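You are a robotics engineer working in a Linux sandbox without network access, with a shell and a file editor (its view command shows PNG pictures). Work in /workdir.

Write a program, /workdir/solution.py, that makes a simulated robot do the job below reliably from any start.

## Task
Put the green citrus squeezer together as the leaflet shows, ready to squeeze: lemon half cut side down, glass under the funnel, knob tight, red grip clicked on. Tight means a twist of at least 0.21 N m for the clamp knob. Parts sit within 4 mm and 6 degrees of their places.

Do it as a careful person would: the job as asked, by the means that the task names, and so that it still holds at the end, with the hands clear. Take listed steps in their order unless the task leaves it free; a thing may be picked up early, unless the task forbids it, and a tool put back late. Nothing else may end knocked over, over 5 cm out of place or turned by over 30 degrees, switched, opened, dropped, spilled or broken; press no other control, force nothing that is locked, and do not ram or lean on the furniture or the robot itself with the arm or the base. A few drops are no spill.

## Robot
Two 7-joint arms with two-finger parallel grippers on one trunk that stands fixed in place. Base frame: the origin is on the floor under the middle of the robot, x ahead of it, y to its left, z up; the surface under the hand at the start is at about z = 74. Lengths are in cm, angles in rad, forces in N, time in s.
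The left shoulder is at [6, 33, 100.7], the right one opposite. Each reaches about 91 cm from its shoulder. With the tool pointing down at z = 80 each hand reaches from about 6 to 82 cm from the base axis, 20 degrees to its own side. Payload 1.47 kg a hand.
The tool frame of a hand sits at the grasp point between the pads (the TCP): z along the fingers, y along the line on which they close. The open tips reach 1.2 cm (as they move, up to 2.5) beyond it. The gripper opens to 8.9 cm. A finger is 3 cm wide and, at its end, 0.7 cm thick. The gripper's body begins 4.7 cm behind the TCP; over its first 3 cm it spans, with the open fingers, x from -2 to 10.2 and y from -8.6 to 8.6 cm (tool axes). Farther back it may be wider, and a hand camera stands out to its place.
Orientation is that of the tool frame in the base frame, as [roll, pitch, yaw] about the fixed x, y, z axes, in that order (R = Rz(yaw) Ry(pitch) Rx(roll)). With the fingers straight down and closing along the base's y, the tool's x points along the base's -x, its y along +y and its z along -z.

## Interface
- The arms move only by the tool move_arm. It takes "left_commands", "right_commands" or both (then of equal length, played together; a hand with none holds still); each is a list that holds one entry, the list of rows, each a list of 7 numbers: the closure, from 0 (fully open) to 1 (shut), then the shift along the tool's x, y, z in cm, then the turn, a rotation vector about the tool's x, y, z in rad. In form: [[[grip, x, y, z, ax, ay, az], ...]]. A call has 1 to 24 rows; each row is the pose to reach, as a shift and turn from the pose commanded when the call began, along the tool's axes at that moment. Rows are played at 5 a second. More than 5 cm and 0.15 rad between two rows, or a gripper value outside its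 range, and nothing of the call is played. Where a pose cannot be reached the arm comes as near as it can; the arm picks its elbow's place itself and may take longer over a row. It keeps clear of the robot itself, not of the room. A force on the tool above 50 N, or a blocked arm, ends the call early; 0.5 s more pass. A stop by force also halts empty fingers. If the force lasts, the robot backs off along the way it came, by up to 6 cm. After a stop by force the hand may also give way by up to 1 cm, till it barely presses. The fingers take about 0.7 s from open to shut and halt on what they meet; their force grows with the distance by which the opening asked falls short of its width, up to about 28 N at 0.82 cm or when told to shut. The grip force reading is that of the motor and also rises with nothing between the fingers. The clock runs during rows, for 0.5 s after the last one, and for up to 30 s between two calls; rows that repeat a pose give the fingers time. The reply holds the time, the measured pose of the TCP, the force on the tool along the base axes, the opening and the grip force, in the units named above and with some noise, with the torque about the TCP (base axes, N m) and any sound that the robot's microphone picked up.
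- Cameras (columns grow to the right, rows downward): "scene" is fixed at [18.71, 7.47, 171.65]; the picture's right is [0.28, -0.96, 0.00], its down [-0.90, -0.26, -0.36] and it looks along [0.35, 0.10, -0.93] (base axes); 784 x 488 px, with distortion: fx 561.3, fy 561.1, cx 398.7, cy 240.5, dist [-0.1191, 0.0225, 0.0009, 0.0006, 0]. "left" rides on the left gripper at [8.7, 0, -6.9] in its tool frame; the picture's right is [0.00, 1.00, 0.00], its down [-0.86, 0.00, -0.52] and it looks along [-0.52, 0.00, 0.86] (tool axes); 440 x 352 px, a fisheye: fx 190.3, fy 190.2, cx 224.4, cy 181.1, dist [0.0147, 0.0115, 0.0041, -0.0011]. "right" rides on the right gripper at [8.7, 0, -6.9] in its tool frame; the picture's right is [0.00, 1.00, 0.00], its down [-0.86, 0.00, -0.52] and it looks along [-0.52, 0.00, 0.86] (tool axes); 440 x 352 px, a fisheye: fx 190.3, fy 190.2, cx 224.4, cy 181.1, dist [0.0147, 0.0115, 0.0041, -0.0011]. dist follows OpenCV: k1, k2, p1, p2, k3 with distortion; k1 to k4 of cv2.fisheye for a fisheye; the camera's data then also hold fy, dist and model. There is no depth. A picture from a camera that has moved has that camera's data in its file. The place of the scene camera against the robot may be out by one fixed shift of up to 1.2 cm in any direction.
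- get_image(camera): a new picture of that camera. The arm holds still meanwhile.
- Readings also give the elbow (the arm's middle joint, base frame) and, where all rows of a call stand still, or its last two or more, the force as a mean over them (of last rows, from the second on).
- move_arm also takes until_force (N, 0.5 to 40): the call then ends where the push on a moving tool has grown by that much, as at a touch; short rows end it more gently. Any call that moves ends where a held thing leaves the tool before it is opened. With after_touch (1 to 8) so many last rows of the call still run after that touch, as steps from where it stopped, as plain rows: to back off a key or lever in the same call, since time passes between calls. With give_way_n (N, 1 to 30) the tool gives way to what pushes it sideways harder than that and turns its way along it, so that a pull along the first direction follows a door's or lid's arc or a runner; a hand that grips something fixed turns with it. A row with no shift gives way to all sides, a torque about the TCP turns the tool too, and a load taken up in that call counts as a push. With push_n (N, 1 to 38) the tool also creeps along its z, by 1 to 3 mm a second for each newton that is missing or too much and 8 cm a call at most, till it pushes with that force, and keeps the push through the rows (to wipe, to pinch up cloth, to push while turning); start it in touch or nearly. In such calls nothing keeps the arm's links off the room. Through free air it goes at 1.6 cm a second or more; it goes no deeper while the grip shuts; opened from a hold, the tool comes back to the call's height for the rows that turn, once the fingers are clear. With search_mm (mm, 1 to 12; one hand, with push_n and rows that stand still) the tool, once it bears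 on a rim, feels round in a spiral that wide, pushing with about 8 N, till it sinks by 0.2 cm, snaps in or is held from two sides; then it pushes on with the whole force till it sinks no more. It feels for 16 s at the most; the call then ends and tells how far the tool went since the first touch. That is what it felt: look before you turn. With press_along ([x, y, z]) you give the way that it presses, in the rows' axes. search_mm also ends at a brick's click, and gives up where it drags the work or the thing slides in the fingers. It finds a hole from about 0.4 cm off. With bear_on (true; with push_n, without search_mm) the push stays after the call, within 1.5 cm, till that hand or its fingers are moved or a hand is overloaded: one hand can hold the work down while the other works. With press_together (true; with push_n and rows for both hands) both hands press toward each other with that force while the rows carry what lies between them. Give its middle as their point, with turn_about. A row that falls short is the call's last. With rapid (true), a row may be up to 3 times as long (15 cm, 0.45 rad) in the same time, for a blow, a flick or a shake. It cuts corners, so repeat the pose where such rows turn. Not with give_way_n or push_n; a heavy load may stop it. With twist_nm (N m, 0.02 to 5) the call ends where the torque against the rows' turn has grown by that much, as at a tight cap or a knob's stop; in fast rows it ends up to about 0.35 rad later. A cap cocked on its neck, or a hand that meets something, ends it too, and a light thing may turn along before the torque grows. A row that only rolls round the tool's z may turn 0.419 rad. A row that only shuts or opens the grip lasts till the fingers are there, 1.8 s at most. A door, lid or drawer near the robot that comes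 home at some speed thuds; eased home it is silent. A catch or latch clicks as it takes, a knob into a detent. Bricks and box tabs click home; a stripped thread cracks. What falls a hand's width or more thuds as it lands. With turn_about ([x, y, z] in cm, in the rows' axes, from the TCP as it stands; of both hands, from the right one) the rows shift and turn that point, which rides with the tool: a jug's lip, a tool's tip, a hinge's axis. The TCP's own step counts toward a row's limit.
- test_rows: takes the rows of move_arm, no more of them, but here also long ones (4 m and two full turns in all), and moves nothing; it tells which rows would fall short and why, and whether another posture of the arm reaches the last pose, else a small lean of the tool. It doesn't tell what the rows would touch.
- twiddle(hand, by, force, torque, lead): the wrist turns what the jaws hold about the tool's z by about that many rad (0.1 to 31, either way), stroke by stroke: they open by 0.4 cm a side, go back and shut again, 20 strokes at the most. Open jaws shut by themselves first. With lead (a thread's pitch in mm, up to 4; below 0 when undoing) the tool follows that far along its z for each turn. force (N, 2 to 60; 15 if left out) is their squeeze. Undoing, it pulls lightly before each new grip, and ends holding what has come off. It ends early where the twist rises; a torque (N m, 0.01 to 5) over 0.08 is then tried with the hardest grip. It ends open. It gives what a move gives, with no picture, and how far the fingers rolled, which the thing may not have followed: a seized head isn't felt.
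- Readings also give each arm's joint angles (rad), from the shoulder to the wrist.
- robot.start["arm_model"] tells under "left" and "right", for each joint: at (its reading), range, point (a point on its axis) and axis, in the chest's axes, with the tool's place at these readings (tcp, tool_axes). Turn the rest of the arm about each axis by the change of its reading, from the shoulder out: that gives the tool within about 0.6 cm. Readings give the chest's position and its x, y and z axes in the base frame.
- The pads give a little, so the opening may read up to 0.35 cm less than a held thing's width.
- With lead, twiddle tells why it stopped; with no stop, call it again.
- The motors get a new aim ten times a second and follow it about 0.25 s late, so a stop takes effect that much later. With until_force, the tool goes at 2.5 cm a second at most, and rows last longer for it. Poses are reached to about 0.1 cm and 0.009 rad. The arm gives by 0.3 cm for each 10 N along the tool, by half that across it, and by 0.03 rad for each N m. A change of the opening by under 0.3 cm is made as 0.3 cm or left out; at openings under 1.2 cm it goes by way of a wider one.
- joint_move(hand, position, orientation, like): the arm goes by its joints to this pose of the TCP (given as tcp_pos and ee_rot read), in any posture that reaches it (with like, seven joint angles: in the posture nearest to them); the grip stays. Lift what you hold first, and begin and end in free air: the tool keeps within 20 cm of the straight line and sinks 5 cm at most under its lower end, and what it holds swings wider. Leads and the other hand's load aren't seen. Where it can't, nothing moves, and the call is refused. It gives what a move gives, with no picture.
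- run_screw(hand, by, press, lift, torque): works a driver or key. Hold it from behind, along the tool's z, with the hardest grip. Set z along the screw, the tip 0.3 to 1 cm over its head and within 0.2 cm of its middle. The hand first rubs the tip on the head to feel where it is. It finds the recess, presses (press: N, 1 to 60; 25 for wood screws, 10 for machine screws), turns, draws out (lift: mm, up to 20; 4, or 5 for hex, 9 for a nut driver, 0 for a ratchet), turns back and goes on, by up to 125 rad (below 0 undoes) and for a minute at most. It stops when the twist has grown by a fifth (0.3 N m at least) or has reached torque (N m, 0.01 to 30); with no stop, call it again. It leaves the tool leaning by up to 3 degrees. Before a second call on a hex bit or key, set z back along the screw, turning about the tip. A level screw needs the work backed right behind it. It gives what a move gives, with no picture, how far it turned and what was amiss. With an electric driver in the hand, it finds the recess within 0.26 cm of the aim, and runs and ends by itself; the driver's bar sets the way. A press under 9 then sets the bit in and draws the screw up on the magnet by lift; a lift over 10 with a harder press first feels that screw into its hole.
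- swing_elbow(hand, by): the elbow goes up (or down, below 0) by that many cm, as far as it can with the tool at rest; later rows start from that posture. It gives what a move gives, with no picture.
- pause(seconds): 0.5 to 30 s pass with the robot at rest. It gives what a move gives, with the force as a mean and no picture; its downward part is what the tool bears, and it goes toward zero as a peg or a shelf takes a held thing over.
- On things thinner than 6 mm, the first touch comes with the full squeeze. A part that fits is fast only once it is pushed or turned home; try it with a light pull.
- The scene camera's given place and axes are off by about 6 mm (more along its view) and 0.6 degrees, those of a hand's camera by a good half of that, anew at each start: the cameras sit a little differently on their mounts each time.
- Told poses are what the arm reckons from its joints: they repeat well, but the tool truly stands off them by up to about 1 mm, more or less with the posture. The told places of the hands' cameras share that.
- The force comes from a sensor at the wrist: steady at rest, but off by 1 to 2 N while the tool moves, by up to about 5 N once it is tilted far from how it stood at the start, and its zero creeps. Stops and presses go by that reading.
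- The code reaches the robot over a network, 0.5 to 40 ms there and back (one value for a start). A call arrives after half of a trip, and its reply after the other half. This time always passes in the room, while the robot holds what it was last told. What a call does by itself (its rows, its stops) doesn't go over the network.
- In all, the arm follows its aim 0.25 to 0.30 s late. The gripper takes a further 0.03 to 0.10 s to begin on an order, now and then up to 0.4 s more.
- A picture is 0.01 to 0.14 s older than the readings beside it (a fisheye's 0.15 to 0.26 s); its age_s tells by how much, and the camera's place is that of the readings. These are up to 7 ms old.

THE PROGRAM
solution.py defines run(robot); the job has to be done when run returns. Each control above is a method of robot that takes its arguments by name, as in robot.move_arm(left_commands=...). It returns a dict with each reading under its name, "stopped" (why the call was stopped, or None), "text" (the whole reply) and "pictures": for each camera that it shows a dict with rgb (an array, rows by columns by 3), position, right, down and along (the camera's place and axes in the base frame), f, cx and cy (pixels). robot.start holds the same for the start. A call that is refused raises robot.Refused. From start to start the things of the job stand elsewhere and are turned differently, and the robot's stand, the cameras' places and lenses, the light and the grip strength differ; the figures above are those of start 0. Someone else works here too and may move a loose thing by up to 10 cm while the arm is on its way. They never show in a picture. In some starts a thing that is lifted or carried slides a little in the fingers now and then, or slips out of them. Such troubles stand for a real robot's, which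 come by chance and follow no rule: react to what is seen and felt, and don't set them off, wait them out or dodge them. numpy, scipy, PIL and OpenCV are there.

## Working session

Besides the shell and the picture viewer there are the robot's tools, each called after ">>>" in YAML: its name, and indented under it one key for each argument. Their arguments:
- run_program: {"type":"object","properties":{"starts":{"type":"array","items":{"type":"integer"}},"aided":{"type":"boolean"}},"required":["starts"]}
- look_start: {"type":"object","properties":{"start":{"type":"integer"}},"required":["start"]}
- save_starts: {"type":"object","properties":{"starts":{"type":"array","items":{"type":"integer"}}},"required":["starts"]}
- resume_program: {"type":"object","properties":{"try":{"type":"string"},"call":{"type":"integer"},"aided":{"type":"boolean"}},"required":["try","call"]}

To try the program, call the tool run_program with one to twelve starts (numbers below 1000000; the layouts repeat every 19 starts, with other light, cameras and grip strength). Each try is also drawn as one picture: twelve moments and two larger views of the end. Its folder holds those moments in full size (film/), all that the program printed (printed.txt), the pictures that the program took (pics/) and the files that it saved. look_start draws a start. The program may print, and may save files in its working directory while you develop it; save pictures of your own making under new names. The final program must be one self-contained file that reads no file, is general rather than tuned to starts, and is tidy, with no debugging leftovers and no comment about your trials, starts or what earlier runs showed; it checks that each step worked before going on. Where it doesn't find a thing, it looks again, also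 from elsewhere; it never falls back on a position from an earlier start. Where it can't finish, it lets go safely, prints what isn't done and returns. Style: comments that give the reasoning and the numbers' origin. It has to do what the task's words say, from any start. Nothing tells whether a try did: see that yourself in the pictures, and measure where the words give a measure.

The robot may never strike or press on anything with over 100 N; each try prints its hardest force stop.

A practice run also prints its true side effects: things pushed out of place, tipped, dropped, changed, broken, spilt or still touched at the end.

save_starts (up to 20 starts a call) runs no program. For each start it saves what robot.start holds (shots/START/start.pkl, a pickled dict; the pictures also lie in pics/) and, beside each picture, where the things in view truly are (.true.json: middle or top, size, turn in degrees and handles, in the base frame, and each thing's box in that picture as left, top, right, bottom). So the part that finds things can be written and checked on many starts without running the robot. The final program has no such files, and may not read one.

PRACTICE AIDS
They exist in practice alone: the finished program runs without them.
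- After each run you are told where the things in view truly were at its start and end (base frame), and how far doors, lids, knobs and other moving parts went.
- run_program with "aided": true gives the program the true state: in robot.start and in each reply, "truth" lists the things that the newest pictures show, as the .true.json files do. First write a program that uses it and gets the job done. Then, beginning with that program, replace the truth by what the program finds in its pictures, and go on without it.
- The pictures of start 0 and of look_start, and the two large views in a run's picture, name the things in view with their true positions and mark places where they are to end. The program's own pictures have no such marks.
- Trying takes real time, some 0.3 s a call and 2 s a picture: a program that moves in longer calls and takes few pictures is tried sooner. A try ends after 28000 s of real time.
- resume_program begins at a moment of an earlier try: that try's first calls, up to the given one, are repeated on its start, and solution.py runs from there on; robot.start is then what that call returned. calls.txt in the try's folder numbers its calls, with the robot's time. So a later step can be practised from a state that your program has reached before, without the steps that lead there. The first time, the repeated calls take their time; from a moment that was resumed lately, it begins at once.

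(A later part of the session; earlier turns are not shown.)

```bash
cd /workdir; cat src/50_arm* src/55_grasps* src/60_body* src/80_mover*
```

```text
# ---------------------------------------------------------------- the arms

TURN_COST = 20.0  # cm of shift that count as much as 1 rad of turn
ROW_SHIFT, ROW_TURN = 3.0, 0.13  # a row in free air; the limits are 5 cm and 0.15 rad


class Arm:
    """Kinematics from the told arm model. Its least-change tracking matches the robot's own choice of elbow."""

    def __init__(self, start, hand):
        model, chest, axes = start["arm_model"][hand], np.array(start["chest position"]), np.array(start["chest axes"])
        self.home = np.array(model["at"])
        self.low, self.high = np.array(model["range"]).T
        self.points, self.axes = np.array(model["point"]) @ axes + chest, unit(np.array(model["axis"]) @ axes)
        self.tool = pose(np.array(model["tcp"]) @ axes + chest,
                         Rotation.from_matrix((np.array(model["tool_axes"]) @ axes).T).as_matrix())
        self.cross = np.array([np.cross(np.eye(3), a) for a in self.axes])
        self.cross2 = self.cross @ self.cross
        self.shoulder = self.points[0]

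    def forward(self, Q):
        """Joint points, joint axes and tool poses for rows of joint angles."""
        d = (Q - self.home)[..., None, None]
        turns = np.eye(3) + np.sin(d) * self.cross + (1 - np.cos(d)) * self.cross2
        R, t = np.tile(np.eye(3), (len(Q), 1, 1)), np.zeros((len(Q), 3))
        points, axes, T = np.empty((len(Q), 7, 3)), np.empty((len(Q), 7, 3)), np.zeros((len(Q), 4, 4))
        for j in range(7):
            points[:, j], axes[:, j] = R @ self.points[j] + t, R @ self.axes[j]
            R = R @ turns[:, j]
            t = points[:, j] - R @ self.points[j]
        T[:, :3, :3], T[:, :3, 3], T[:, 3, 3] = R @ self.tool[:3, :3], R @ self.tool[:3, 3] + t, 1
        return points, axes, T

    def track(self, Q, goals, rounds, free_roll=False):
        """Joint angles for the goal poses, reached from Q by the least change; and the error that is left."""
        low, high = self.low.copy(), self.high.copy()
        if free_roll:
            low[6], high[6] = -20, 20
        for k in range(rounds + 1):
            points, axes, T = self.forward(Q)
            turn = rotvec(goals[:, :3, :3] @ T[:, :3, :3].transpose(0, 2, 1))
            error = np.c_[goals[:, :3, 3] - T[:, :3, 3], TURN_COST * turn]
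            if k == rounds:
                return Q, np.linalg.norm(error, axis=1)
            J = np.concatenate([np.cross(axes, T[:, None, :3, 3] - points), TURN_COST * axes], 2)
            willing = J * np.clip(np.minimum(Q - low, high - Q) / 0.3, 0.02, 1)[..., None]
            step = (willing @ np.linalg.solve(J.transpose(0, 2, 1) @ willing + np.eye(6), error[..., None]))[..., 0]
            step *= np.minimum(1, 0.3 / (np.abs(step).max(1, keepdims=True) + 1e-9))
            Q = np.clip(Q + step, low + 0.02, high - 0.02)

    def solve(self, goals, rest):
        """The postures in which the arm arrives at the goals from its rest posture, wrist roll within its range."""
        Q, start = np.tile(rest, (len(goals), 1)), self.forward(rest[None])[2][0]
        lean = np.array([swing(start[:3, 2], g[:3, 2]) for g in goals])
        for f in np.linspace(0, 1, 9)[1:]:
            between = np.tile(np.eye(4), (len(goals), 1, 1))
            between[:, :3, :3] = Rotation.from_rotvec(f * lean).as_matrix() @ start[:3, :3]
            between[:, :3, 3] = start[:3, 3] + f * (goals[:, :3, 3] - start[:3, 3])
            Q, _ = self.track(Q, between, 2, True)
        _, axes, T = self.forward(Q)
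        Q[:, 6] += (rotvec(goals[:, :3, :3] @ T[:, :3, :3].transpose(0, 2, 1)) * axes[:, 6]).sum(1)
        Q, error = self.track(Q, goals, 6, True)
        Q[:, 6] = wrap(Q[:, 6])
        return Q, error

    def room(self, Q):
        """How far the joints are from their ends; the elbow's end is the stretched arm, at 0.41 rad."""
        return np.minimum(np.minimum(Q - self.low, self.high - Q).min(-1), Q[..., 3] - 0.41)

    def balls(self, Q, gap, load=None):
        """Middles and radii of balls that hold hand, load and forearm; and how many of them belong to the hand."""
        points, _, T = self.forward(Q)
        local = hand_balls(round(gap, 1))
        if load is not None:
            local = np.vstack([local, np.c_[apply(load.pose, load.shape.beads), np.full(len(load.shape.beads), 0.2)]])
        f = np.linspace(0, 1, 7)[:, None]
        middles = [T[:, None, :3, 3] + local[:, :3] @ T[:, :3, :3].transpose(0, 2, 1),
                   points[:, None, 4] * (1 - f) + points[:, None, 3] * f]
        return np.concatenate(middles, 1), np.r_[local[:, 3], 7.0, 6.5, 6.0, 6.0, 6.5, 7.0, 7.5], len(local)

    def whole(self, q, gap):
        """Rows of x, y, z and radius for the entire arm, down to its foot."""
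        middles, radii, _ = self.balls(q[None], gap)
        elbow = self.forward(q[None])[0][0, 3]
        trunk = np.vstack([np.linspace(elbow, self.shoulder, 6)[1:], self.shoulder - EZ * np.array([[8], [16], [24]])])
        return np.vstack([np.c_[middles[0], radii], np.c_[trunk, np.full(len(trunk), 8.0)]])


class Room:
    """What an arm must keep clear of: skin points, the table, the wall behind it, and the robot itself."""

    def __init__(self, points, wall, other_arm, shoulder):
        self.tree, self.wall, self.shoulder = cKDTree(points), wall, shoulder
        self.other = other_arm[other_arm[:, 3] > 2]

    def clearance(self, middles, radii, hand_count):
        gaps = np.empty(middles.shape[:2])
        for group in (radii < 1, (radii >= 1) & (radii < 3), radii >= 3):
            far = radii[group].max() + 3
            distance = self.tree.query(middles[:, group], distance_upper_bound=far)[0]
            gaps[:, group] = np.minimum(distance, far)
        gaps = np.minimum(gaps, self.wall - middles[..., 0]) - radii
        # The table's height is well known, so fingertips and load may come close to it.
        above = middles[..., 2] - TABLE - radii
        gaps = np.minimum(gaps, np.where(radii < 1, np.maximum(above, 12 * above), above))
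        large = radii > 2
        robot = np.linalg.norm(middles[:, large, None] - self.other[:, :3], axis=3) - self.other[:, 3]
        # The robot keeps some 3 cm from itself; the arm's own foot and shoulder are 9 cm thick.
        own = middles[:, :hand_count + 1] - self.shoulder
        own[..., 2] = np.maximum(own[..., 2] - 4, 0)
        own = np.linalg.norm(own, axis=2) - radii[:hand_count + 1] - 9
        return np.min([gaps.min(1), (robot.min(2) - radii[large]).min(1) - 3, own.min(1) - 1], 0).clip(max=3)


def straight(a, b, shift=ROW_SHIFT, turn=ROW_TURN):
    """Poses from a (left out) to b along a straight line."""
    d, w = b[:3, 3] - a[:3, 3], rotvec(b[:3, :3] @ a[:3, :3].T)
    n = int(max(1, np.ceil(np.linalg.norm(d) / shift - 1e-6), np.ceil(np.linalg.norm(w) / turn - 1e-6)))
    return [pose(a[:3, 3] + f * d, pose(turn=f * w)[:3, :3] @ a[:3, :3]) for f in np.arange(1, n + 1) / n]


def turnings(a, b):
    """Ways to turn from a to b, as (angle, function of 0..1): about the upright or the tool's axis, either way round."""
    Ra, Rb, ways = a[:3, :3], b[:3, :3], []
    lean = swing(Ra[:, 2], Rb[:, 2])
    roll = yaw_of((pose(turn=lean)[:3, :3] @ Ra).T @ Rb)
    tip = swing(EZ, Ra @ Rb.T @ EZ) * -1
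    spin = yaw_of(Rb @ (pose(turn=tip)[:3, :3] @ Ra).T)
    for extra in (0, 2 * np.pi):
        r, s = roll - np.copysign(extra, roll), spin - np.copysign(extra, spin)
        ways.append((np.linalg.norm(tip) + abs(s), lambda f, s=s: (yawed(f * s) @ pose(turn=f * tip))[:3, :3] @ Ra))
        if min(-Ra[2, 2], -Rb[2, 2]) < 0.99:
            ways.append((np.linalg.norm(lean) + abs(r) + 0.5,
                         lambda f, r=r: pose(turn=f * lean)[:3, :3] @ Ra @ yawed(f * r)[:3, :3]))
    return ways


def route(a, b, vias, turning):
    """Poses from a to b through the points vias; the tool turns between the first and the last of them."""
    angle, turned = turning
    line = np.array(vias, float)
    run = np.r_[0, np.cumsum(np.linalg.norm(np.diff(line, axis=0), axis=1) + 1e-6)]
    n = int(max(1, np.ceil(run[-1] / ROW_SHIFT), np.ceil(angle / ROW_TURN)))
    middle = [pose([np.interp(f * run[-1], run, line[:, k]) for k in range(3)], turned(f)) for f in np.arange(n + 1) / n]
    first = straight(a, middle[0]) if np.linalg.norm(line[0] - a[:3, 3]) > 0.01 else []
    last = straight(middle[-1], b) if np.linalg.norm(line[-1] - b[:3, 3]) > 0.01 else []
    return first + middle[1:] + last


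def via_choices(a, b):
    """Batches of waypoints: the direct line, then over things, then round them nearer the robot, then anywhere."""
    p, q = a[:3, 3], b[:3, 3]

    def at(point, z):
        return np.r_[point[:2], max(point[2], TABLE + z)]

    yield [[p, q], [p + 3 * EZ, q + 3 * EZ], [p - 6 * a[:3, 2], q - 6 * b[:3, 2]]]
    heights = (12, 19, 27, 33, 40)
    yield [v for z in heights for v in ([at(p, z), at(q, z)], [at(p, z), q], [p, at(q, z)])]
    yield [[at(p, min(z, 14)), (x, (p[1] + q[1]) / 2, TABLE + z), at(q, min(z, 14))]
           for x in (32, 42, 52) for z in (14, 26, 36)]
    rng = np.random.default_rng(1)
    for spread in (6, 10, 14, 18):
        yield [[p + rng.uniform(0, 6) * unit(EZ * rng.random() - a[:3, 2]),
                at(p + rng.normal(size=3) * spread - EX * spread / 2, 10),
                at(q + rng.normal(size=3) * spread - EX * spread / 2, 10),
                q + rng.uniform(0, 6) * unit(EZ * rng.random() - b[:3, 2])] for _ in range(14)]


def follow(arm, Q, paths, room, gap, load, free_roll=False):
    """Track several paths at once. Returns, per path and pose, joints, tracking error and clearance."""
    n = max(map(len, paths))
    goals = np.array([list(p) + [p[-1]] * (n - len(p)) for p in paths])
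    joints, errors = np.empty((len(paths), n, 7)), np.empty((len(paths), n))
    for k in range(n):
        Q, errors[:, k] = arm.track(Q, goals[:, k], 3, free_roll)
        joints[:, k] = Q
    clear = np.full(errors.shape, -9.0)
    for i in np.flatnonzero(errors.max(1) < 0.2):
        m = len(paths[i])
        clear[i, :m] = room.clearance(*arm.balls(joints[i, :m], gap, load))
        clear[i, m:] = clear[i, m - 1]
    return joints, errors, clear


def plan_route(arm, q, a, b, room, gap, load, tail=()):
    """The shortest of many ways from a to b that the arm can follow, and from whose end it can go on along tail."""
    ways = turnings(a, b)
    here = room.clearance(*arm.balls(q[None], gap, load))[0]
    for batch in via_choices(a, b):
        paths = [route(a, b, vias, way) for vias in batch for way in ways]
        joints, errors, clear = follow(arm, np.tile(q, (len(paths), 1)), paths, room, gap, load)
        for i in np.argsort([len(p) for p in paths], kind="stable"):
            places = np.array([T[:3, 3] for T in paths[i]])
            n, there = len(places), clear[i, len(places) - 1]
            # 1.2 cm to spare, except where the way has to begin or end closer than that.
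            needed = np.min([np.full(n, 1.2), here - 0.1 + 0.1 * np.linalg.norm(places - a[:3, 3], axis=1),
                             max(there, 0.15) - 0.1 + 0.1 * np.linalg.norm(places - b[:3, 3], axis=1)], 0)
            jump = np.abs(np.diff(np.vstack([q, joints[i, :n]]), axis=0)).max()
            slack = min(0.06, arm.room(q) - 0.01)
            if (clear[i, :n] < needed).any() or jump > 0.45 or arm.room(joints[i, :n]).min() < slack:
                continue
            if len(tail):
                after, error, free = follow(arm, joints[i, n - 1:n], [tail], room, gap, None)
                if error.max() > 0.1 or free.min() < -0.1 or arm.room(after).min() < 0.04:
                    continue
            return paths[i]
    return None



# ---------------------------------------------------------------- grasps

class Grasp:
    """A tool pose in a part's frame, the part's width there, the jaws' spare opening, and how little it is liked."""

    def __init__(self, at, width, spare, cost):
        self.at, self.width, self.cost = at, width, cost
        self.opening = min(FULL_GAP, width + spare)


def pinches(width, low, tilts, spare=1.8, azimuths=(0,), centre=(0, 0), cost=0.0, best=0):
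    """Grasps across an upright part, leaning by each of tilts (degrees), with the lowest finger corner at height low."""
    found = []
    for azimuth, degrees in product(azimuths, tilts):
        tilt = np.radians(degrees)
        R = pointing(azimuth, tilt)
        # A leaning finger is set forward, so that its low corner comes near the part's axis.
        tip = np.r_[centre, low + FINGER_HALF_WIDTH * abs(np.sin(tilt))] + heading(azimuth) * 0.8 * np.sin(tilt)
        found.append(Grasp(pose(tip - R[:, 2] * tip_reach(width), R), width, spare, cost + abs(degrees - best) / 30))
    return found


def lying_pinches(kind, width, along, low, tilts, spare):
    """Grasps across a part that lies on the table, at a distance along its own axis."""
    centre = apply(LYING[kind], (0, 0, along))[:2]
    found = pinches(width, low, tilts, spare, (0, np.pi), centre)
    for grasp in found:
        grasp.at = inv(LYING[kind]) @ grasp.at
    return found


SLIGHT = (-24, -12, 0, 8, 16, 24, 32, 40)
BOTH = (0, np.pi)
# Parts that go down the column are held so far from the side that the palm passes it:
# at 38 degrees with the camera on the low side, at 58 with the camera on the high side.
GRASPS = dict(
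    dish=pinches(5.94, 0.35, SLIGHT, 2.2),
    glass=pinches(5.2, 3.7, SLIGHT, 2.2),
    sleeve=pinches(2.86, 1.9, (38, 42, 48), best=38) + pinches(2.86, 1.9, (-58, -64), best=-58, cost=0.5),
    bracket=pinches(2.7, 0.15, (37, 40), azimuths=BOTH, best=37) + pinches(2.7, 0.15, (-58,), azimuths=BOTH, best=-58, cost=0.5),
    funnel=pinches(7.02, 3.6, SLIGHT[:-1], 1.8),
    strainer=pinches(6.2, 0.75, SLIGHT[:-1], 2.0),
    lemon=pinches(4.85, 0.5, SLIGHT, 2.2),
    head=pinches(2.7, 3.0, (-36, -24, -12, 0, 12, 24, 36), 1.4, BOTH),
    knob=pinches(2.96, 0.45, (0, 12, 24, 36), 2.0),
    rod=lying_pinches("rod", 1.0, 7.6, 0.12, (-24, -12, 0, 12, 24), 2.2),
    grip=lying_pinches("grip", 2.4, 3.4, 0.3, (-36, -24, -12, 0, 12, 24, 36), 2.0))

# The turns about its own axis that leave a part as it was, where it lies and on its seat.
ROUND = np.arange(24) * np.pi / 12
PICK_SPINS = dict(bracket=[0], head=[0], rod=[0], grip=[0], knob=np.arange(8) * np.pi / 4)
SEAT_SPINS = dict(bracket=[0], head=[0])


def lead_in(kind, seat):
    """How far back along its axis a part is when it begins to mate."""
    if kind in ("sleeve", "bracket", "head"):
        return STUD_TOP - seat[2, 3]
    return dict(dish=0.3, glass=1.3, funnel=3.4, strainer=0.8, lemon=1.5, knob=STUD_TOP - SHOULDER,
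                rod=ROD_DEPTH, grip=GRIP_DEPTH)[kind]


def backed(T, by):
    return T @ pose((0, 0, -by))


def ease(arm, rest, stops, room, gap):
    """Cost of having the tool at each row's poses in turn: 0 with room to spare, inf where it can't be done."""
    stops = np.array(stops)
    cost = np.full(len(stops), np.inf)
    alive = np.flatnonzero(np.linalg.norm(apply_each(stops[:, 0], (0, 0, -15)) - arm.shoulder, axis=1) < 84)
    if not len(alive):
        return cost
    Q, error = arm.solve(stops[alive, 0], rest)
    total = np.zeros(len(alive))
    for k in range(stops.shape[1]):
        if k:
            Q, error = arm.track(Q, stops[alive, k], 5)
        slack = arm.room(Q)
        keep = (error < 0.08) & (slack > 0.08)
        alive, Q, total, slack = alive[keep], Q[keep], total[keep], slack[keep]
        if not len(alive):
            return cost
        clear = room.clearance(*arm.balls(Q, gap))
        here = 3 * (1 - np.minimum(slack / 0.6, 1)) ** 2 + 3 * (1 - np.minimum(clear / 1.2, 1)) ** 2
        total = np.maximum(total, here + 0.04 * ((Q - rest)[:, :6] ** 2).sum(1))
        alive, Q, total = alive[clear > 0.05], Q[clear > 0.05], total[clear > 0.05]
        if not len(alive):
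            return cost
    cost[alive] = total
    return cost


def apply_each(poses, point):
    return poses[:, :3, :3] @ np.array(point, float) + poses[:, :3, 3]


def pick_stops(tool):
    return [tool, backed(tool, 4), shifted(tool, 4 * EZ)]


def seat_stops(kind, stand, seat, hold):
    """Tool poses for a part held by hold (the tool in its frame): seated, let go of, half-way in and over its seat."""
    back = lead_in(kind, seat) + 1.5
    return [stand @ seat @ hold, backed(stand @ seat @ hold, 3)] + \
        [stand @ seat @ pose((0, 0, f * back)) @ hold for f in (0.5, 1)]


# ---------------------------------------------------------------- the robot

class Body:
    """The robot's controls in terms of poses in the base frame, and its newest readings."""

    def __init__(self, robot):
        self.robot, self.reply = robot, robot.start
        self.arms = {hand: Arm(robot.start, hand) for hand in HANDS}
        self.cameras = {name: Camera(name) for name in HANDS + ("scene",)}
        self.closure = dict.fromkeys(HANDS, 0.0)

    def do(self, control, **arguments):
        self.reply = getattr(self.robot, control)(**arguments)
        return self.reply

    def reading(self, hand, name):
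        return np.array(self.reply[f"{hand}_{name}"], float)

    def tool(self, hand):
        return pose(self.reading(hand, "tcp_pos"), Rotation.from_euler("xyz", self.reading(hand, "ee_rot")).as_matrix())

    def gap(self, hand):
        return max(0.0, float(self.reading(hand, "finger_gap")))

    def joints(self, hand):
        return self.reading(hand, "joint angles")

    def whole_arm(self, hand):
        return self.arms[hand].whole(self.joints(hand), self.gap(hand))

    def play(self, hand, poses, opening=None, **options):
        """Take the tool through the poses; returns why it was stopped, or None."""
        if opening is not None:
            self.closure[hand] = float(np.clip(1 - opening / FULL_GAP, 0, 1))
        poses = list(poses)
        while poses:
            here = self.tool(hand)
            poses = straight(here, poses[0], 4.5, 0.14) + poses[1:]
            steps = np.array([np.r_[T[:3, 3], rotvec(T[:3, :3])] for T in (inv(here) @ T for T in poses[:24])])
            # Far from a call's first pose the rotation vectors spread: begin anew before they pass the limit.
            wide = np.flatnonzero(np.linalg.norm(np.diff(steps[:, 3:], axis=0), axis=1) > 0.148)
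            count = wide[0] + 1 if len(wide) else len(steps)
            rows = [[self.closure[hand], *map(float, step)] for step in steps[:count]]
            if self.do("move_arm", **{f"{hand}_commands": [rows]}, **options)["stopped"]:
                return self.reply["stopped"]
            poses = poses[count:]
        return None

    def line(self, hand, goal, step=ROW_SHIFT, rest=0, **options):
        """Go straight to the goal in rows of that step, and stand there for some rows more."""
        return self.play(hand, straight(self.tool(hand), goal, step) + [goal] * rest, **options)

    def jaws(self, hand, opening):
        return self.play(hand, [self.tool(hand)], opening)

    def snap(self, name):
        data = self.robot.get_image(camera=name)["pictures"][name]
        return Picture(data, self.cameras[name], {h: self.tool(h) for h in HANDS}, {h: self.gap(h) for h in HANDS},
                       {h: self.whole_arm(h) for h in HANDS})


# ---------------------------------------------------------------- getting about

class Stuck(Exception):
    """A step can't be done as things are."""


def other(hand):
    return HANDS[hand == "left"]


def side(hand):
    return 1 if hand == "left" else -1


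def view_pose(target, distance, azimuth, tilt):
    """The tool pose whose camera sees the target 9 degrees above the picture's middle, clear of the fingers."""
    R = pointing(azimuth, tilt)
    along = R @ CAMERA_MOUNT[:3, :3] @ unit([0, -0.16, 1])
    return pose(target - along * distance - R @ CAMERA_MOUNT[:3, 3], R)


REST = np.array([0, -0.26, 0, 2.04, 0, 1.35, 0])  # elbow up, fingers down: the arms' posture at the start
CLEAR_HEIGHT = TABLE + 30  # a TCP this high passes over stand and leaflet


class Mover(Body):
    """Moves the hands round what is known to stand on the table."""

    def __init__(self, robot):
        super().__init__(robot)
        self.things = []
        self.wall = 92.0  # the nearest that the room's wall is taken to be until the leaflet has been found
        self.parks = {h: [pose((36, 50 * side(h), TABLE + 34), pointing(a * side(h), 0)) for a in (-1, 2, -2, 3)]
                      for h in HANDS}
        self.rest = {h: self.arms[h].solve(self.parks[h][0][None], REST)[0][0] for h in HANDS}

    def load(self, hand):
        return next((t for t in self.things if t.carrier == hand), None)

    def room(self, hand, without=None, parked=False):
        """The obstacles for one arm, with the other one where it is or where it parks."""
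        points = [apply(t.pose, t.shape.skin) for t in self.things if t is not without and t.carrier is None]
        arm = self.arms[other(hand)].whole(self.rest[other(hand)], 8) if parked else self.whole_arm(other(hand))
        return Room(np.vstack([np.zeros((1, 3))] + points), self.wall, arm, self.arms[hand].shoulder)

    def route_to(self, hand, goal, tail, room, gap):
        return plan_route(self.arms[hand], self.joints(hand), self.tool(hand), goal, room, gap, self.load(hand), tail)

    def drive(self, hand, path, room, opening=None, rest=0):
        """Play a planned path, at half speed where the hand is near a thing or low enough to meet an unseen one."""
        arm, gap, load = self.arms[hand], self.gap(hand), self.load(hand)
        joints, _, clear = follow(arm, self.joints(hand)[None], [path], room, gap, load)
        middles, radii, _ = arm.balls(joints[0], gap, load)
        slow = (clear[0] < 2.5) | ((middles[..., 2] - radii).min(1) < TABLE + 10)
        rows = [T for a, b, gently in zip([self.tool(hand)] + path, path, slow)
                for T in straight(a, b, 1.6 if gently else 4, 0.08 if gently else 0.14)]
        return self.play(hand, rows + rows[-1:] * rest, opening)

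    def travel(self, hand, goals, tail=lambda goal: (), opening=None, rest=2):
        """Go to the first of the goals to which a way is found, if need be by way of the parking place."""
        gap = max(self.gap(hand), opening or 0)
        for detour in (False, True):
            if detour:
                self.park(hand, afresh=True)
            room = self.room(hand)
            for goal in goals:
                path = self.route_to(hand, goal, tail(goal), room, gap)
                if path is not None:
                    if self.drive(hand, path, room, opening, rest):
                        self.give_way(hand)
                        raise Stuck(f"the {hand} hand met something on its way")
                    return goal
        raise Stuck(f"no way for the {hand} hand")

    def give_way(self, hand):
        """After an unforeseen touch: 3 cm along the push, and upward."""
        force = self.reading(hand, "contact_force")
        self.line(hand, shifted(self.tool(hand), 2 * unit(force) * (np.linalg.norm(force) > 4) + EZ), 0.8)

    def park(self, hand, afresh=False):
        """Take a hand out of the other's way; afresh also undoes what the elbow has drifted."""
        if np.linalg.norm(self.tool(hand)[:3, 3] - self.parks[hand][0][:3, 3]) > 1:
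            room = self.room(hand)
            paths = (self.route_to(hand, goal, (), room, self.gap(hand)) for goal in self.parks[hand])
            path = next((p for p in paths if p is not None), None)
            if path is None or self.drive(hand, path, room):
                raise Stuck(f"the {hand} hand can't leave the table")
        drift = np.abs(self.joints(hand) - self.rest[hand])[:6].max()
        if drift > (0.3 if afresh else 0.7):
            goal = self.parks[hand][0]
            try:
                self.do("joint_move", hand=hand, position=goal[:3, 3].tolist(), like=self.rest[hand].tolist(),
                        orientation=Rotation.from_matrix(goal[:3, :3]).as_euler("xyz").tolist())
            except self.robot.Refused:
                pass  # the posture that the arm has will do

    def radial(self, hand, point):
        x, y = np.asarray(point)[:2] - self.arms[hand].shoulder[:2]
        return np.arctan2(y, x)

    def views(self, hand, target, distance, azimuth, tilt, margin=2.0):
        """Poses for a look at the target that the arm can take, the nearest to the wished one first."""
        arm, room = self.arms[hand], self.room(hand, parked=True)
        options = np.array(list(product((0, 4, 9), np.arange(-6, 7) * 0.25, (0, -0.2, 0.2, -0.4, 0.4))))
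        poses = np.array([view_pose(target, distance + d, azimuth + a, tilt + t) for d, a, t in options])
        Q, error = arm.solve(poses, self.rest[hand])
        cost = np.abs(options) @ (0.15, 1.5, 2) + 2 * (1 - np.minimum(arm.room(Q) / 0.5, 1)) ** 2
        fit = np.flatnonzero((error < 0.1) & (arm.room(Q) > 0.15))
        if len(fit):
            fit = fit[room.clearance(*arm.balls(Q[fit], FULL_GAP, self.load(hand))) > margin]
        return list(poses[fit[np.argsort(cost[fit])][:4]])

    def look(self, hand, target, distance, azimuth, tilt, margin=2.0):
        """A picture of the target from about there, in a list; none where the arm can't get there."""
        goals = self.views(hand, target, distance, azimuth, tilt, margin)
        if not goals:
            return []
        self.park(other(hand))
        try:
            self.travel(hand, goals)
        except Stuck:
            return []
        return [self.snap(hand)]
```

```bash
cd /workdir; cat dev/proto.py; echo ------; cat solution.py; echo -----; cat dev/rec.py; echo ------; cat dev/aid.py
```

```text
from aid import *
import os
PARK={h:pose((36,50*s,108),pointing(-1.0*s,0)) for h,s in zip(HANDS,(1,-1))}
def other(h): return HANDS[h=='left']
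class Counter:
    def __init__(s,r,n=0): s.r=r; s.n=n; s.start=r.start; s.Refused=r.Refused; s.truth=None
    def __getattr__(s,k):
        f=getattr(s.r,k)
        def g(**a):
            s.n+=1; x=f(**a)
            if 'truth' in x and k=='get_image': s.truth=x['truth']
            return x
        return g
class Proto:
    def __init__(s,robot):
        s.b=Body(robot); s.log=[]
        fix,th=pickle.load(open('/workdir/dev/cal0.pkl','rb'))
        for h in HANDS: s.b.cameras[h].fix=fix[h]
        _,s.pts,s.wall=world(robot.start['truth'])
        s.things=[Thing(k,T) for k,T in th]; s.stand=s.things[0]; s.done=[]; s.step=0
        s.rest={h:s.b.arms[h].solve(PARK[h][None],np.array([0,-.26,0,2.04,0,1.35,0]))[0][0] for h in HANDS}
    def save(s):
        r=s.b.robot; s.b.robot=None; log=s.log; s.log=[]; s.n=r.n
        pickle.dump(s,open(f'state_{s.step}.pkl','wb')); s.b.robot=r; s.log=log
        pickle.dump(log,open('log.pkl','wb')); print('== step',s.step,'call',r.n,'clock',s.b.reply['clock'])
    def snap(s,name,tag=''):
        p=s.b.snap(name)
        s.log.append(dict(tag=tag,cam=name,pic=p.data,read={k:v for k,v in s.b.reply.items() if k not in('pictures','arm_model')},truth=s.b.robot.truth,things=[(t.kind,t.pose.copy(),t.carrier) for t in s.things]))
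        return p
    def true(s,kind,near):
        c=[t for t in s.b.robot.truth if NAMES.get(t['name'])==kind]
        if c:
            t=min(c,key=lambda t:np.linalg.norm(np.array(t['centre'])-near)); return t['centre'],t['yaw'],t['tilt'],t['foot_top_z']
    def room(s,h,without=None):
        P=np.vstack([s.pts]+[apply(t.pose,t.shape.skin) for t in s.things if t is not without and t.carrier is None])
        return Room(P,s.wall,s.b.whole_arm(other(h)),s.b.arms[h].shoulder)
    def load(s,h): return next((t for t in s.things if t.carrier==h),None)
    def travel(s,h,goal,tail=(),without=None,opening=None,rest=2):
        b=s.b; t0=time.time()
        path=plan_route(b.arms[h],b.joints(h),b.tool(h),goal,s.room(h,without),b.gap(h) if opening is None else opening,s.load(h),tail)
        if path is None: raise RuntimeError('no route')
        r=b.play(h,path+[goal]*rest,opening)
        if r: raise RuntimeError(r)
        return r
    def park(s,h):
        if np.linalg.norm(s.b.tool(h)[:3,3]-PARK[h][:3,3])>1: s.travel(h,PARK[h],rest=0)
    def choose(s,th,seat):
        best=[]; kind=th.kind
        for h in HANDS:
            arm=s.b.arms[h]; room=s.room(h,th); room.other=s.b.arms[other(h)].whole(s.rest[other(h)],8)
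            G=GRASPS[kind]; sp=PICK_SPINS.get(kind,ROUND); ss=SEAT_SPINS.get(kind,ROUND)
            a=ease(arm,s.rest[h],[pick_stops(th.pose@yawed(k)@g.at) for g in G for k in sp],room,G[0].opening).reshape(len(G),-1)
            b=ease(arm,s.rest[h],[seat_stops(kind,s.stand.pose,seat@yawed(k),g.at) for g in G for k in ss],room,G[0].width+1).reshape(len(G),-1)
            tot=a.min(1)+b.min(1)+[g.cost for g in G]; i=tot.argmin()
            best.append((tot[i],h,i,sp[a[i].argmin()],ss[b[i].argmin()]))
        c,h,i,k0,k1=min(best); print(kind,'choice',round(c,2),h,i,round(k0,2),round(k1,2))
        return h,GRASPS[kind][i],k0,k1
    def extra(s):
        r=s.b.reply; print('   >>',r['clock'],{k:v for k,v in r.items() if not k.startswith(('left_','right_','chest')) and k not in('text','pictures','truth','clock','arm_model')})
    def info(s,h,tag):
        b=s.b; print('  ',tag,'tcp',b.tool(h)[:3,3],'F',b.reading(h,'contact_force'),'M',b.reading(h,'moment'),'gap',b.gap(h),b.reading(h,'gripper_force'),(b.reply['stopped'] or '')[:60],[k for k in b.reply if 'sound' in k or 'reach' in k],b.reply.get('sound',''))
    def pick(s,th,h,g,spin):
        b=s.b; s.park(other(h)); th.pose=th.pose@yawed(spin)
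        goal=th.pose@g.at; hov=backed(goal,5)
        s.travel(h,hov,straight(hov,goal),opening=g.opening,without=None)
        p=s.snap(h,'hover '+th.kind); u=on_table(th,.3,.04); sc=measure(u,[p],s.things)
        print('   hover',round(sc,2),u.x,s.true(th.kind,th.middle))
        goal=th.pose@g.at
        b.line(h,backed(goal,2),1.5); r=b.line(h,goal,.7,until_force=5)
        if r: print('descent',r)
        b.line(h,goal)
        b.jaws(h,0); s.info(h,'closed')
        th.pose=inv(b.tool(h))@th.pose; th.carrier=h
        off=(th.pose@g.at)[1,3]; th.pose=shifted(th.pose,-off*EY); print('   centred',round(off,2),p6(th.pose@g.at))
        b.line(h,b.tool(h)); s.inhand(th,h,s.snap(h,'closed '+th.kind))
        b.line(h,shifted(b.tool(h),4*EZ),1.5,rest=3); s.info(h,'lifted')
        s.inhand(th,h)
    def inhand(s,th,h,p=None):
        p=p or s.snap(h,'held '+th.kind)
        keep=th.pose.copy(); u=Unknown(th,(.15,.04,.15,.015,.04,.015),pose((0,0,1))); sc=measure(u,[p],s.things); th.pose=keep
        print('   inhand',round(sc,2),u.x,s.true(th.kind,apply(p.placed(th),th.shape.ball[0])))
    def restand(s,pics):
        old=s.stand.pose.copy(); u=Unknown(s.stand,(.2,.2,.03,0,0,.02),pose(old[:3,3])); sc=measure(u,pics,s.things)
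        s.stand.pose=old
        print('   stand',round(sc,2),u.x,s.true('stand',s.stand.middle))
    def over(s,th,h,seat):
        back=lead_in(th.kind,seat)
        at=lambda d: s.stand.pose@seat@pose((0,0,d))@inv(th.pose)
        s.travel(h,at(back+1.5),straight(at(back+1.5),at(0.3)))
        p=s.snap(h,'over '+th.kind); s.inhand(th,h,p); s.restand([p])
        return at,back
    def place(s,th,h,seat,g,extra=.6):
        b=s.b; at,back=s.over(th,h,seat)
        b.line(h,at(back+.6),1,rest=1); b.line(h,at(back+.6),rest=1); s.info(h,'above')
        for k in range(4):
            r=b.line(h,at(-extra),.4,until_force=4); s.info(h,'down')
            rel=inv(s.stand.pose@seat)@b.tool(h)@th.pose; print('   seat reached',p6(rel))
            if rel[2,3]<.3: break
            if k>=0:
                ax=(inv(b.tool(h))@s.stand.pose@seat)[:3,2]
                b.play(h,[b.tool(h)],push_n=6,search_mm=4,press_along=[float(-v) for v in ax]); s.extra(); s.info(h,'searched')
                rel=inv(s.stand.pose@seat)@b.tool(h)@th.pose; print('   after search',p6(rel))
                th.pose=inv(b.tool(h))@s.stand.pose@seat@pose((0,0,rel[2,3]),rel[:3,:3])
        else: raise RuntimeError('not seated')
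        s.release(th,h,g)
    def release(s,th,h,g):
        b=s.b
        b.jaws(h,min(FULL_GAP,g.width+1.2)); s.info(h,'opened')
        th.pose=b.tool(h)@th.pose; th.carrier=None; s.done.append(th)
        b.line(h,backed(b.tool(h),5),1.2,rest=2)
        p=s.snap(h,'after '+th.kind); u=Unknown(th,(.15,.15,.3,.02,.02,.03)); sc=measure(u,[p],s.things)
        print('   after',round(sc,2),p6(inv(s.stand.pose)@th.pose),s.true(th.kind,th.middle)); th.pose=s.stand.pose@STEPS[s.step][1]
    def simple(s,seat=None,**k):
        kind,se=STEPS[s.step]; seat=se if seat is None else seat
        th=next(t for t in s.things if t.kind==kind and t not in s.done)
        h,g,k0,k1=s.choose(th,seat); s.pick(th,h,g,k0); s.place(th,h,seat@yawed(k1),g,**k)
        s.step+=1; s.save()
def resume(robot,fn):
    s=pickle.load(open(fn,'rb')); s.b.robot=Counter(robot,s.n); 
    if 'left_tcp_pos' in robot.start: s.b.reply=robot.start
    for t in s.things: t.shape=SHAPES[t.kind]
    return s
def view(s,h,target,dist,looks,tag,off=0):
    b=s.b; goals=[]
    for az,tilt in looks:
        R=pointing(az,tilt); al=R@CAMERA_MOUNT[:3,2]
        goals.append(pose(np.array(target)-al*dist-R@CAMERA_MOUNT[:3,3],R))
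    for g in goals:
        try: s.travel(h,g); return s.snap(h,tag)
        except RuntimeError as e: print(tag,e)
------
import sys; sys.path.insert(0,'/workdir/dev')
from rec import *
class M(Mover):
    tag=''
    def snap(s,n):
        p=super().snap(n); s.log.append(entry(s,p,s.tag)); return p
def run(robot):
    t0=time.time(); m=M(Counter(robot)); m.log=[]
    try:
        for h in HANDS: m.line(h,pose(np.r_[m.tool(h)[:2,3],max(m.tool(h)[2,3],108)],m.tool(h)[:3,:3]))
        for h in HANDS: m.park(h,True)
        m.tag='scene'; m.snap('scene'); T=list(m.robot.truth)
        cover=Shape(1,3).block(rectangle(30,100,-50,70),0,25,weight=0); m.things=[Thing('cover',pose((0,0,74)),shape=cover)]
        m.tag='high'
        for h in HANDS:
            for tg,a in (((52,32),-.7),((56,6),-1.0)):
                tg=np.array([tg[0],tg[1]*side(h),74.]); m.look(h,tg,41,m.radial(h,tg)+a*side(h),0); T+=m.robot.truth
        U=[]
        for t in T:
            if not any(u['name']==t['name'] and np.linalg.norm(np.subtract(u['centre'],t['centre']))<1 for u in U): U.append(t)
        things,pts,wall=world(U); lf=[t for t in U if 'citrus' in t['name']]; print('leaflet',lf and lf[0]['centre'],len(things))
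        if not lf: pts=np.vstack([pts]+[board(84,y) for y in (-20,20)])
        pts=np.vstack([pts,board(wall-9.7-4,65)])
        o=Shape(); o.skin=pts; m.things=things+[Thing('other',np.eye(4),shape=o)]; m.wall=wall
        st=next(t for t in things if t.kind=='stand'); tg=apply(st.pose,(2.5,0,9))
        spots=np.array([t.middle for t in things if t is not st])
        for h in HANDS[::-1]:
            m.tag='stand'
            for a,tilt,d in ((-1.5,0,25),(-.5,.5,24),(.5,.1,26),(1.5,.5,24)):
                if not m.look(h,tg,d,m.radial(h,tg)+a*side(h),tilt,2.5): print('no view',h,a)
            m.tag='spots'
            mine=spots[(spots[:,1]>5)==(h=='left')]
            while len(mine):
                near=np.linalg.norm(mine[:,None,:2]-mine[:,:2],axis=2)<15; g=near[near.sum(1).argmax()]
                c=(mine[g].min(0)+mine[g].max(0))/2; c[2]=75; mine=mine[~g]
                for a in (.5,1.8):
                    if not m.look(h,c,23,m.radial(h,c)+a*side(h),0): print('no view',h,c,a)
        print('pics',len(m.log),'clock',m.reply['clock'],'calls',m.robot.n,'real',round(m.robot.real),'all',round(time.time()-t0))
    finally:
        pickle.dump(dict(log=m.log,start={k:v for k,v in robot.start.items() if k!='pictures'}),open('log.pkl','wb'))
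-----
from aid import *
class Counter:
    def __init__(s,r,n=0): s.r=r; s.n=n; s.start=r.start; s.Refused=r.Refused; s.truth=r.start.get('truth'); s.real=0
    def __getattr__(s,k):
        f=getattr(s.r,k)
        def g(**a):
            s.n+=1; t=time.time(); x=f(**a); s.real+=time.time()-t
            if 'truth' in x and k=='get_image': s.truth=x['truth']
            return x
        return g
def entry(b,p,tag=''):
    return dict(tag=tag,cam=p.camera.name,pic=p.data,read={k:v for k,v in b.reply.items() if k not in('pictures','arm_model','text','truth')},truth=b.robot.truth,things=[(t.kind,t.pose.copy(),t.carrier) for t in b.things if t.kind in SHAPES])
def load(run):
    d=pickle.load(open(f'/workdir/runs/{run}/log.pkl','rb'))
    class R: start=d['start']
    b=Mover(R); P=[]
    for e in d['log']:
        b.reply=e['read']
        p=Picture(e['pic'],b.cameras[e['cam']],{h:b.tool(h) for h in HANDS},{h:b.gap(h) for h in HANDS},{h:b.whole_arm(h) for h in HANDS})
        p.tag=e['tag']; p.truth=e['truth']; p.read=e['read']; p.things=[Thing(*t) for t in e['things']]; p.extra=e.get('extra'); P.append(p)
    b.truth=[]
    for t in [t for p in P for t in p.truth or []]:
        if not any(u['name']==t['name'] and np.linalg.norm(np.subtract(u['centre'],t['centre']))<1 for u in b.truth): b.truth.append(t)
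    return b,P
SURVEY=['021_start0','021_start1']+[f'022_start{s}' for s in range(21,33)]+[f'023_start{s}' for s in range(33,38)]
------
import sys; sys.path[:0]=['/workdir/dev','/workdir']
from lib import *
NAMES={'squeezer stand':'stand','drip dish':'dish','juice glass':'glass','spacer sleeve':'sleeve','funnel bracket':'bracket','juice funnel':'funnel','round strainer':'strainer','small lemon half':'lemon','squeezer head':'head','lever rod':'rod','clamp knob':'knob','lever grip':'grip'}
BACK=dict(stand=(4.7,0),bracket=(4.38,0),head=(3.9,0.55))
def conv(t):
    k=NAMES[t['name']]; x,y,z=t['centre']; a=np.radians(t['yaw']-90)
    if k in BACK:
        b,dy=BACK[k]; o=np.array([x,y,0])-b*heading(a)-dy*heading(a+np.pi/2)
        return Thing(k,resting(k,o[0],o[1],a))
    if k=='rod':
        a=np.radians(t['yaw']+180); o=np.array([x,y,0])-1.9*heading(a)
        return Thing(k,resting(k,o[0],o[1],a))
    return Thing(k,resting(k,x,y,a))
def board(xc,yc):
    return np.array([(xc-9.7+.4*z,yc+y,TABLE+z) for z in np.arange(0,27,1.2) for y in np.arange(-21,21.1,1.2)])
def world(T):
    things=[conv(t) for t in T if t['name'] in NAMES]; pts=[np.zeros((0,3))]; wall=94
    for t in T:
        if t['name'] in NAMES: continue
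        if 'citrus' in t['name']: pts.append(board(*t['centre'][:2])); wall=t['centre'][0]+9.7
        elif 'leaflet' not in t['name']:
            r=max(t['size'][:2] if t['tilt']<45 else t['size'])/2
            s=Shape(1,.8).lathe([(r,0),(r,t['foot_top_z'][1]-74)]); pts.append(s.skin+[*t['centre'][:2],74])
    return things,np.vstack(pts),wall
import pickle,time
from vt import rect,sheet,lab,proj
def load_log(fn,s):
    st=pickle.load(open(f'/workdir/shots/{s}/start.pkl','rb'))
    class R: start=st
    b=Body(R); out=[]
    for e in pickle.load(open(fn,'rb')):
        b.reply=e['read']
        p=Picture(e['pic'],b.cameras[e['cam']],{h:b.tool(h) for h in HANDS},{h:b.gap(h) for h in HANDS},{h:b.whole_arm(h) for h in HANDS})
        p.tag=e['tag']; p.truth=e['truth']; out.append(p)
    return b,out
def fixed_data(p):
    d=dict(p.data); F=p.frame; d.update(position=F[:3,3],right=F[:3,0],down=F[:3,1],along=F[:3,2]); return d
def show(p,things,target=None,half=6,n=400,others=None,text=None,dots=True):
    if target is None: target=apply(p.placed(things[0]),things[0].shape.ball[0])
    im,v=rect(fixed_data(p),target,half,n,True)
    for k,t in enumerate(things if dots else []):
        s=Sighting(t,p,others if others is not None else things)
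        if len(s.points):
            for u in proj(v,apply(p.placed(t),s.points)):
                if abs(u).max()<3000: cv2.circle(im,tuple(np.rint(u*16).astype(int)),12,[(0,0,255),(255,0,255),(255,128,0),(0,200,255)][k%4],-1,cv2.LINE_AA,4)
    return lab(im,text) if text is not None else im
def p6(T): return np.r_[T[:3,3].round(2),np.degrees(rotvec(T[:3,:3])).round(1)]
np.set_printoptions(suppress=True,linewidth=170,precision=3)
def load_run(fn,s=0,cal='cal0.pkl'):
    b,P=load_log(fn,s)
    if cal:
        fix,_=pickle.load(open('/workdir/dev/'+cal,'rb'))
        for h in HANDS: b.cameras[h].fix=fix[h]
    for p,e in zip(P,pickle.load(open(fn,'rb'))): p.things=[Thing(*t) for t in e['things']]; p.read=e['read']
    return b,P
```

```bash
cd /workdir; cat dev/u8.py; echo ------; cat dev/u9.py; echo -----; cat dev/u2.py; echo ------; cat dev/vt.py; cat dev/t1.py; ls runs
```

```text
from rec import *
out={}
for run in SURVEY[eval(sys.argv[1])]:
    b,P=load(run); t0=time.time()
    V=[TopView(p) for p in P[1:5]]
    st=find_stand(V); lf=find_leaflet(V); tr=conv([t for t in P[4].truth+b.truth if 'stand' in t['name']][0])
    if st is None: print(run,'no stand'); continue
    o=[run[4:],lf is not None,st.since-P[0].number,p6(inv(tr.pose)@st.pose)[[0,1,5]]]
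    S=[p for p in P if p.tag=='stand']; cams=[b.cameras[h] for h in HANDS]
    U=[on_table(st,1,.05)]+[open_fingers(h) for h in HANDS]
    calibrate(U,S,[st],cams,.6)
    print(*o,p6(inv(tr.pose)@st.pose)[[0,1,2,5]],*[p6(c.fix) for c in cams],np.array([support(st,[p],[st])[0] for p in S]).round(2),round(time.time()-t0,1))
    out[run]=([c.fix for c in cams],st.pose,lf and lf.pose)
pickle.dump(out,open('cal1.pkl','wb'))
------
from rec import *
cal=pickle.load(open('cal1.pkl','rb')); out={}
KINDS=[k for k,_ in STEPS]
for run in SURVEY[eval(sys.argv[1])]:
    b,P=load(run); t0=time.time()
    fx,sp,lp=cal[run]
    for h,f in zip(HANDS,fx): b.cameras[h].fix=f
    st=Thing('stand',sp); lf=Thing('leaflet',lp); known=[st,lf]
    Q=P[2 if run=='022_start25' else 1:]
    V=[TopView(p) for p in Q]; t1=time.time()
    S=spots(V,known); F=identify(KINDS,S,V,known); T=identify.table
    tr=[conv(t) for t in b.truth if t['name'] in NAMES]; o=[]
    for (sc,th) in sorted(F,key=lambda f:KINDS.index(f[1].kind)):
        i=KINDS.index(th.kind); t=min((t for t in tr if t.kind==th.kind),key=lambda t:np.linalg.norm(t.middle-th.middle)); e=np.linalg.norm(t.middle-th.middle)
        j=np.argmin([np.linalg.norm(s.middle[:2]-th.middle[:2]) for s in S])
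        rival=max([T[k,j] for k in range(12) if KINDS[k]!=th.kind]); else_=np.sort(T[i])[-3 if th.kind=='sleeve' else -2]
        bad=e>.5 or (th.kind in('head','bracket','rod') and abs(wrap(np.arctan2(*(inv(t.pose)@th.pose)[[1,0],0]))) >.2) or (th.kind=='rod' and t.pose[:3,2]@th.pose[:3,2]<.9)
        o.append(f"{th.kind[:3]} {sc*100:.0f}/{rival*100:.0f}/{else_*100:.0f}"+(f' BAD{e:.1f}' if bad else ''))
    print(run[9:],len(S),len(F),*o,round(t1-t0),round(time.time()-t1))
    out[run]=[(th.kind,th.pose) for _,th in F]
pickle.dump(out,open(f'id_{sys.argv[2]}.pkl','wb'))
-----
from rec import *
b,P=load(sys.argv[1]); sel=eval(sys.argv[2]) if len(sys.argv)>2 else range(len(P)); w=int(sys.argv[3]) if len(sys.argv)>3 else 4
k=1600//w
sheet([lab(cv2.resize(np.ascontiguousarray(P[i].rgb[...,::-1]),(k,k*4//5),interpolation=cv2.INTER_AREA if k<440 else cv2.INTER_CUBIC),f'{i} {P[i].tag} {P[i].camera.name}') for i in sel],w,'/workdir/v/a.png')
------
import numpy as np,cv2,pickle
def proj(p,X):
    Rm=np.array([p['right'],p['down'],p['along']]); c=(np.asarray(X,float)-p['position'])@Rm.T
    k=p['dist']
    if p['model']=='fisheye':
        r=np.hypot(c[...,0],c[...,1])+1e-12; t=np.arctan2(r,c[...,2]); t2=t*t
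        s=t*(1+t2*(k[0]+t2*(k[1]+t2*(k[2]+t2*k[3]))))/r
        return np.stack([p['f']*s*c[...,0]+p['cx'],p['fy']*s*c[...,1]+p['cy']],-1)
    x=c[...,0]/c[...,2]; y=c[...,1]/c[...,2]; r2=x*x+y*y; d=1+r2*(k[0]+r2*(k[1]+r2*k[4]))
    return np.stack([p['f']*(x*d+2*k[2]*x*y+k[3]*(r2+2*x*x))+p['cx'],p['fy']*(y*d+k[2]*(r2+2*y*y)+2*k[3]*x*y)+p['cy']],-1)
def vcam(p,T,half,n):
    a=np.asarray(T,float)-p['position']; d=np.linalg.norm(a); a=a/d
    r=np.cross(a,[0,0,1.]) if abs(a[2])<.99 else -np.array(p['right'])
    r=r-a*(r@a); r/=np.linalg.norm(r); dn=np.cross(a,r)
    return dict(position=p['position'],right=r,down=dn,along=a,f=n/2*d/half,fy=n/2*d/half,cx=n/2-.5,cy=n/2-.5,dist=[0]*5,model='radial')
def rect(p,T,half,n=440,ret=False):
    v=vcam(p,T,half,n); g=(np.arange(n)-v['cx'])/v['f']
    X=v['position']+v['along']+g[None,:,None]*v['right']+g[:,None,None]*v['down']
    uv=proj(p,X).astype(np.float32)
    im=cv2.remap(np.ascontiguousarray(p['rgb'][...,::-1]),uv[...,0],uv[...,1],cv2.INTER_CUBIC)
    return (im,v) if ret else im
def sheet(ims,w,fn):
    ims=list(ims)
    while len(ims)%w: ims.append(np.zeros_like(ims[0]))
    cv2.imwrite(fn,np.vstack([np.hstack(ims[i:i+w]) for i in range(0,len(ims),w)]))
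def lab(im,t):
    cv2.putText(im,str(t),(4,16),0,.5,(0,0,0),3); cv2.putText(im,str(t),(4,16),0,.5,(0,255,255),1); return im
from aid import *
from tr import truth
import pickle,time
for s in range(19):
    st=pickle.load(open(f'/workdir/shots/{s}/start.pkl','rb'))
    things,pts,wall=world(truth(s))
    arms={h:Arm(st,h) for h in HANDS}
    stand=[t for t in things if t.kind=='stand']
    if not stand: print(s,'no stand'); continue
    stand=stand[0]; out=[]; done=[]; t0=time.time()
    for kind,seat in STEPS:
        c=[t for t in things if t.kind==kind and t not in done]
        if not c:
            n=Thing(kind,stand.pose@seat); things.append(n); done.append(n); out.append(f'{kind}:?'); continue
        th=c[0]; best=[]
        P=np.vstack([pts]+[apply(t.pose,t.shape.skin) for t in things if t is not th])
        for h in HANDS:
            arm=arms[h]; rest=np.array([.75*(1 if h=='left' else -1)*0+0.0,-.5,0,1.6,0,1.1,0]); 
            room=Room(P,wall,np.array([[0,0,0,3.]]),arm.shoulder)
            G=GRASPS[kind]; sp=PICK_SPINS.get(kind,ROUND); ss=SEAT_SPINS.get(kind,ROUND)
            rest=arm.solve(pose((42,(1 if h=='left' else -1)*28,108),pointing(0,0))[None],np.array([0,-.26,0,2.04,0,1.35,0]))[0][0]
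            a=ease(arm,rest,[pick_stops(th.pose@yawed(k)@g.at) for g in G for k in sp],room,G[0].opening).reshape(len(G),-1)
            b=ease(arm,rest,[seat_stops(kind,stand.pose,seat@yawed(k),g.at) for g in G for k in ss],room,G[0].width+1).reshape(len(G),-1)
            tot=a.min(1)+b.min(1)+[g.cost for g in G]; i=tot.argmin()
            best.append((tot[i],h[0],i,np.isfinite(a).any(),np.isfinite(b).any()))
        m=min(best)
        out.append(f'{kind}:{m[1]}{m[2]}={m[0]:.1f}' if np.isfinite(m[0]) else f'{kind}:FAIL'+''.join(f'{x[1]}{int(x[3])}{int(x[4])}' for x in best))
        th.pose=stand.pose@seat; done.append(th)
    print(s,' '.join(out),round(time.time()-t0,1))
002_start5
003_start0
004_start0
005_start11
006_start0
007_start0
008_start0
009_start0
010_start0
011_start0
012_start0
013_start0
014_start0
015_start0
016_start0
017_start0
018_start0
019_start0
020_start0
021_start0
021_start1
022_start21
022_start22
022_start23
022_start24
022_start25
022_start26
022_start27
022_start28
022_start29
022_start30
022_start31
022_start32
023_start33
023_start34
023_start35
023_start36
023_start37
```

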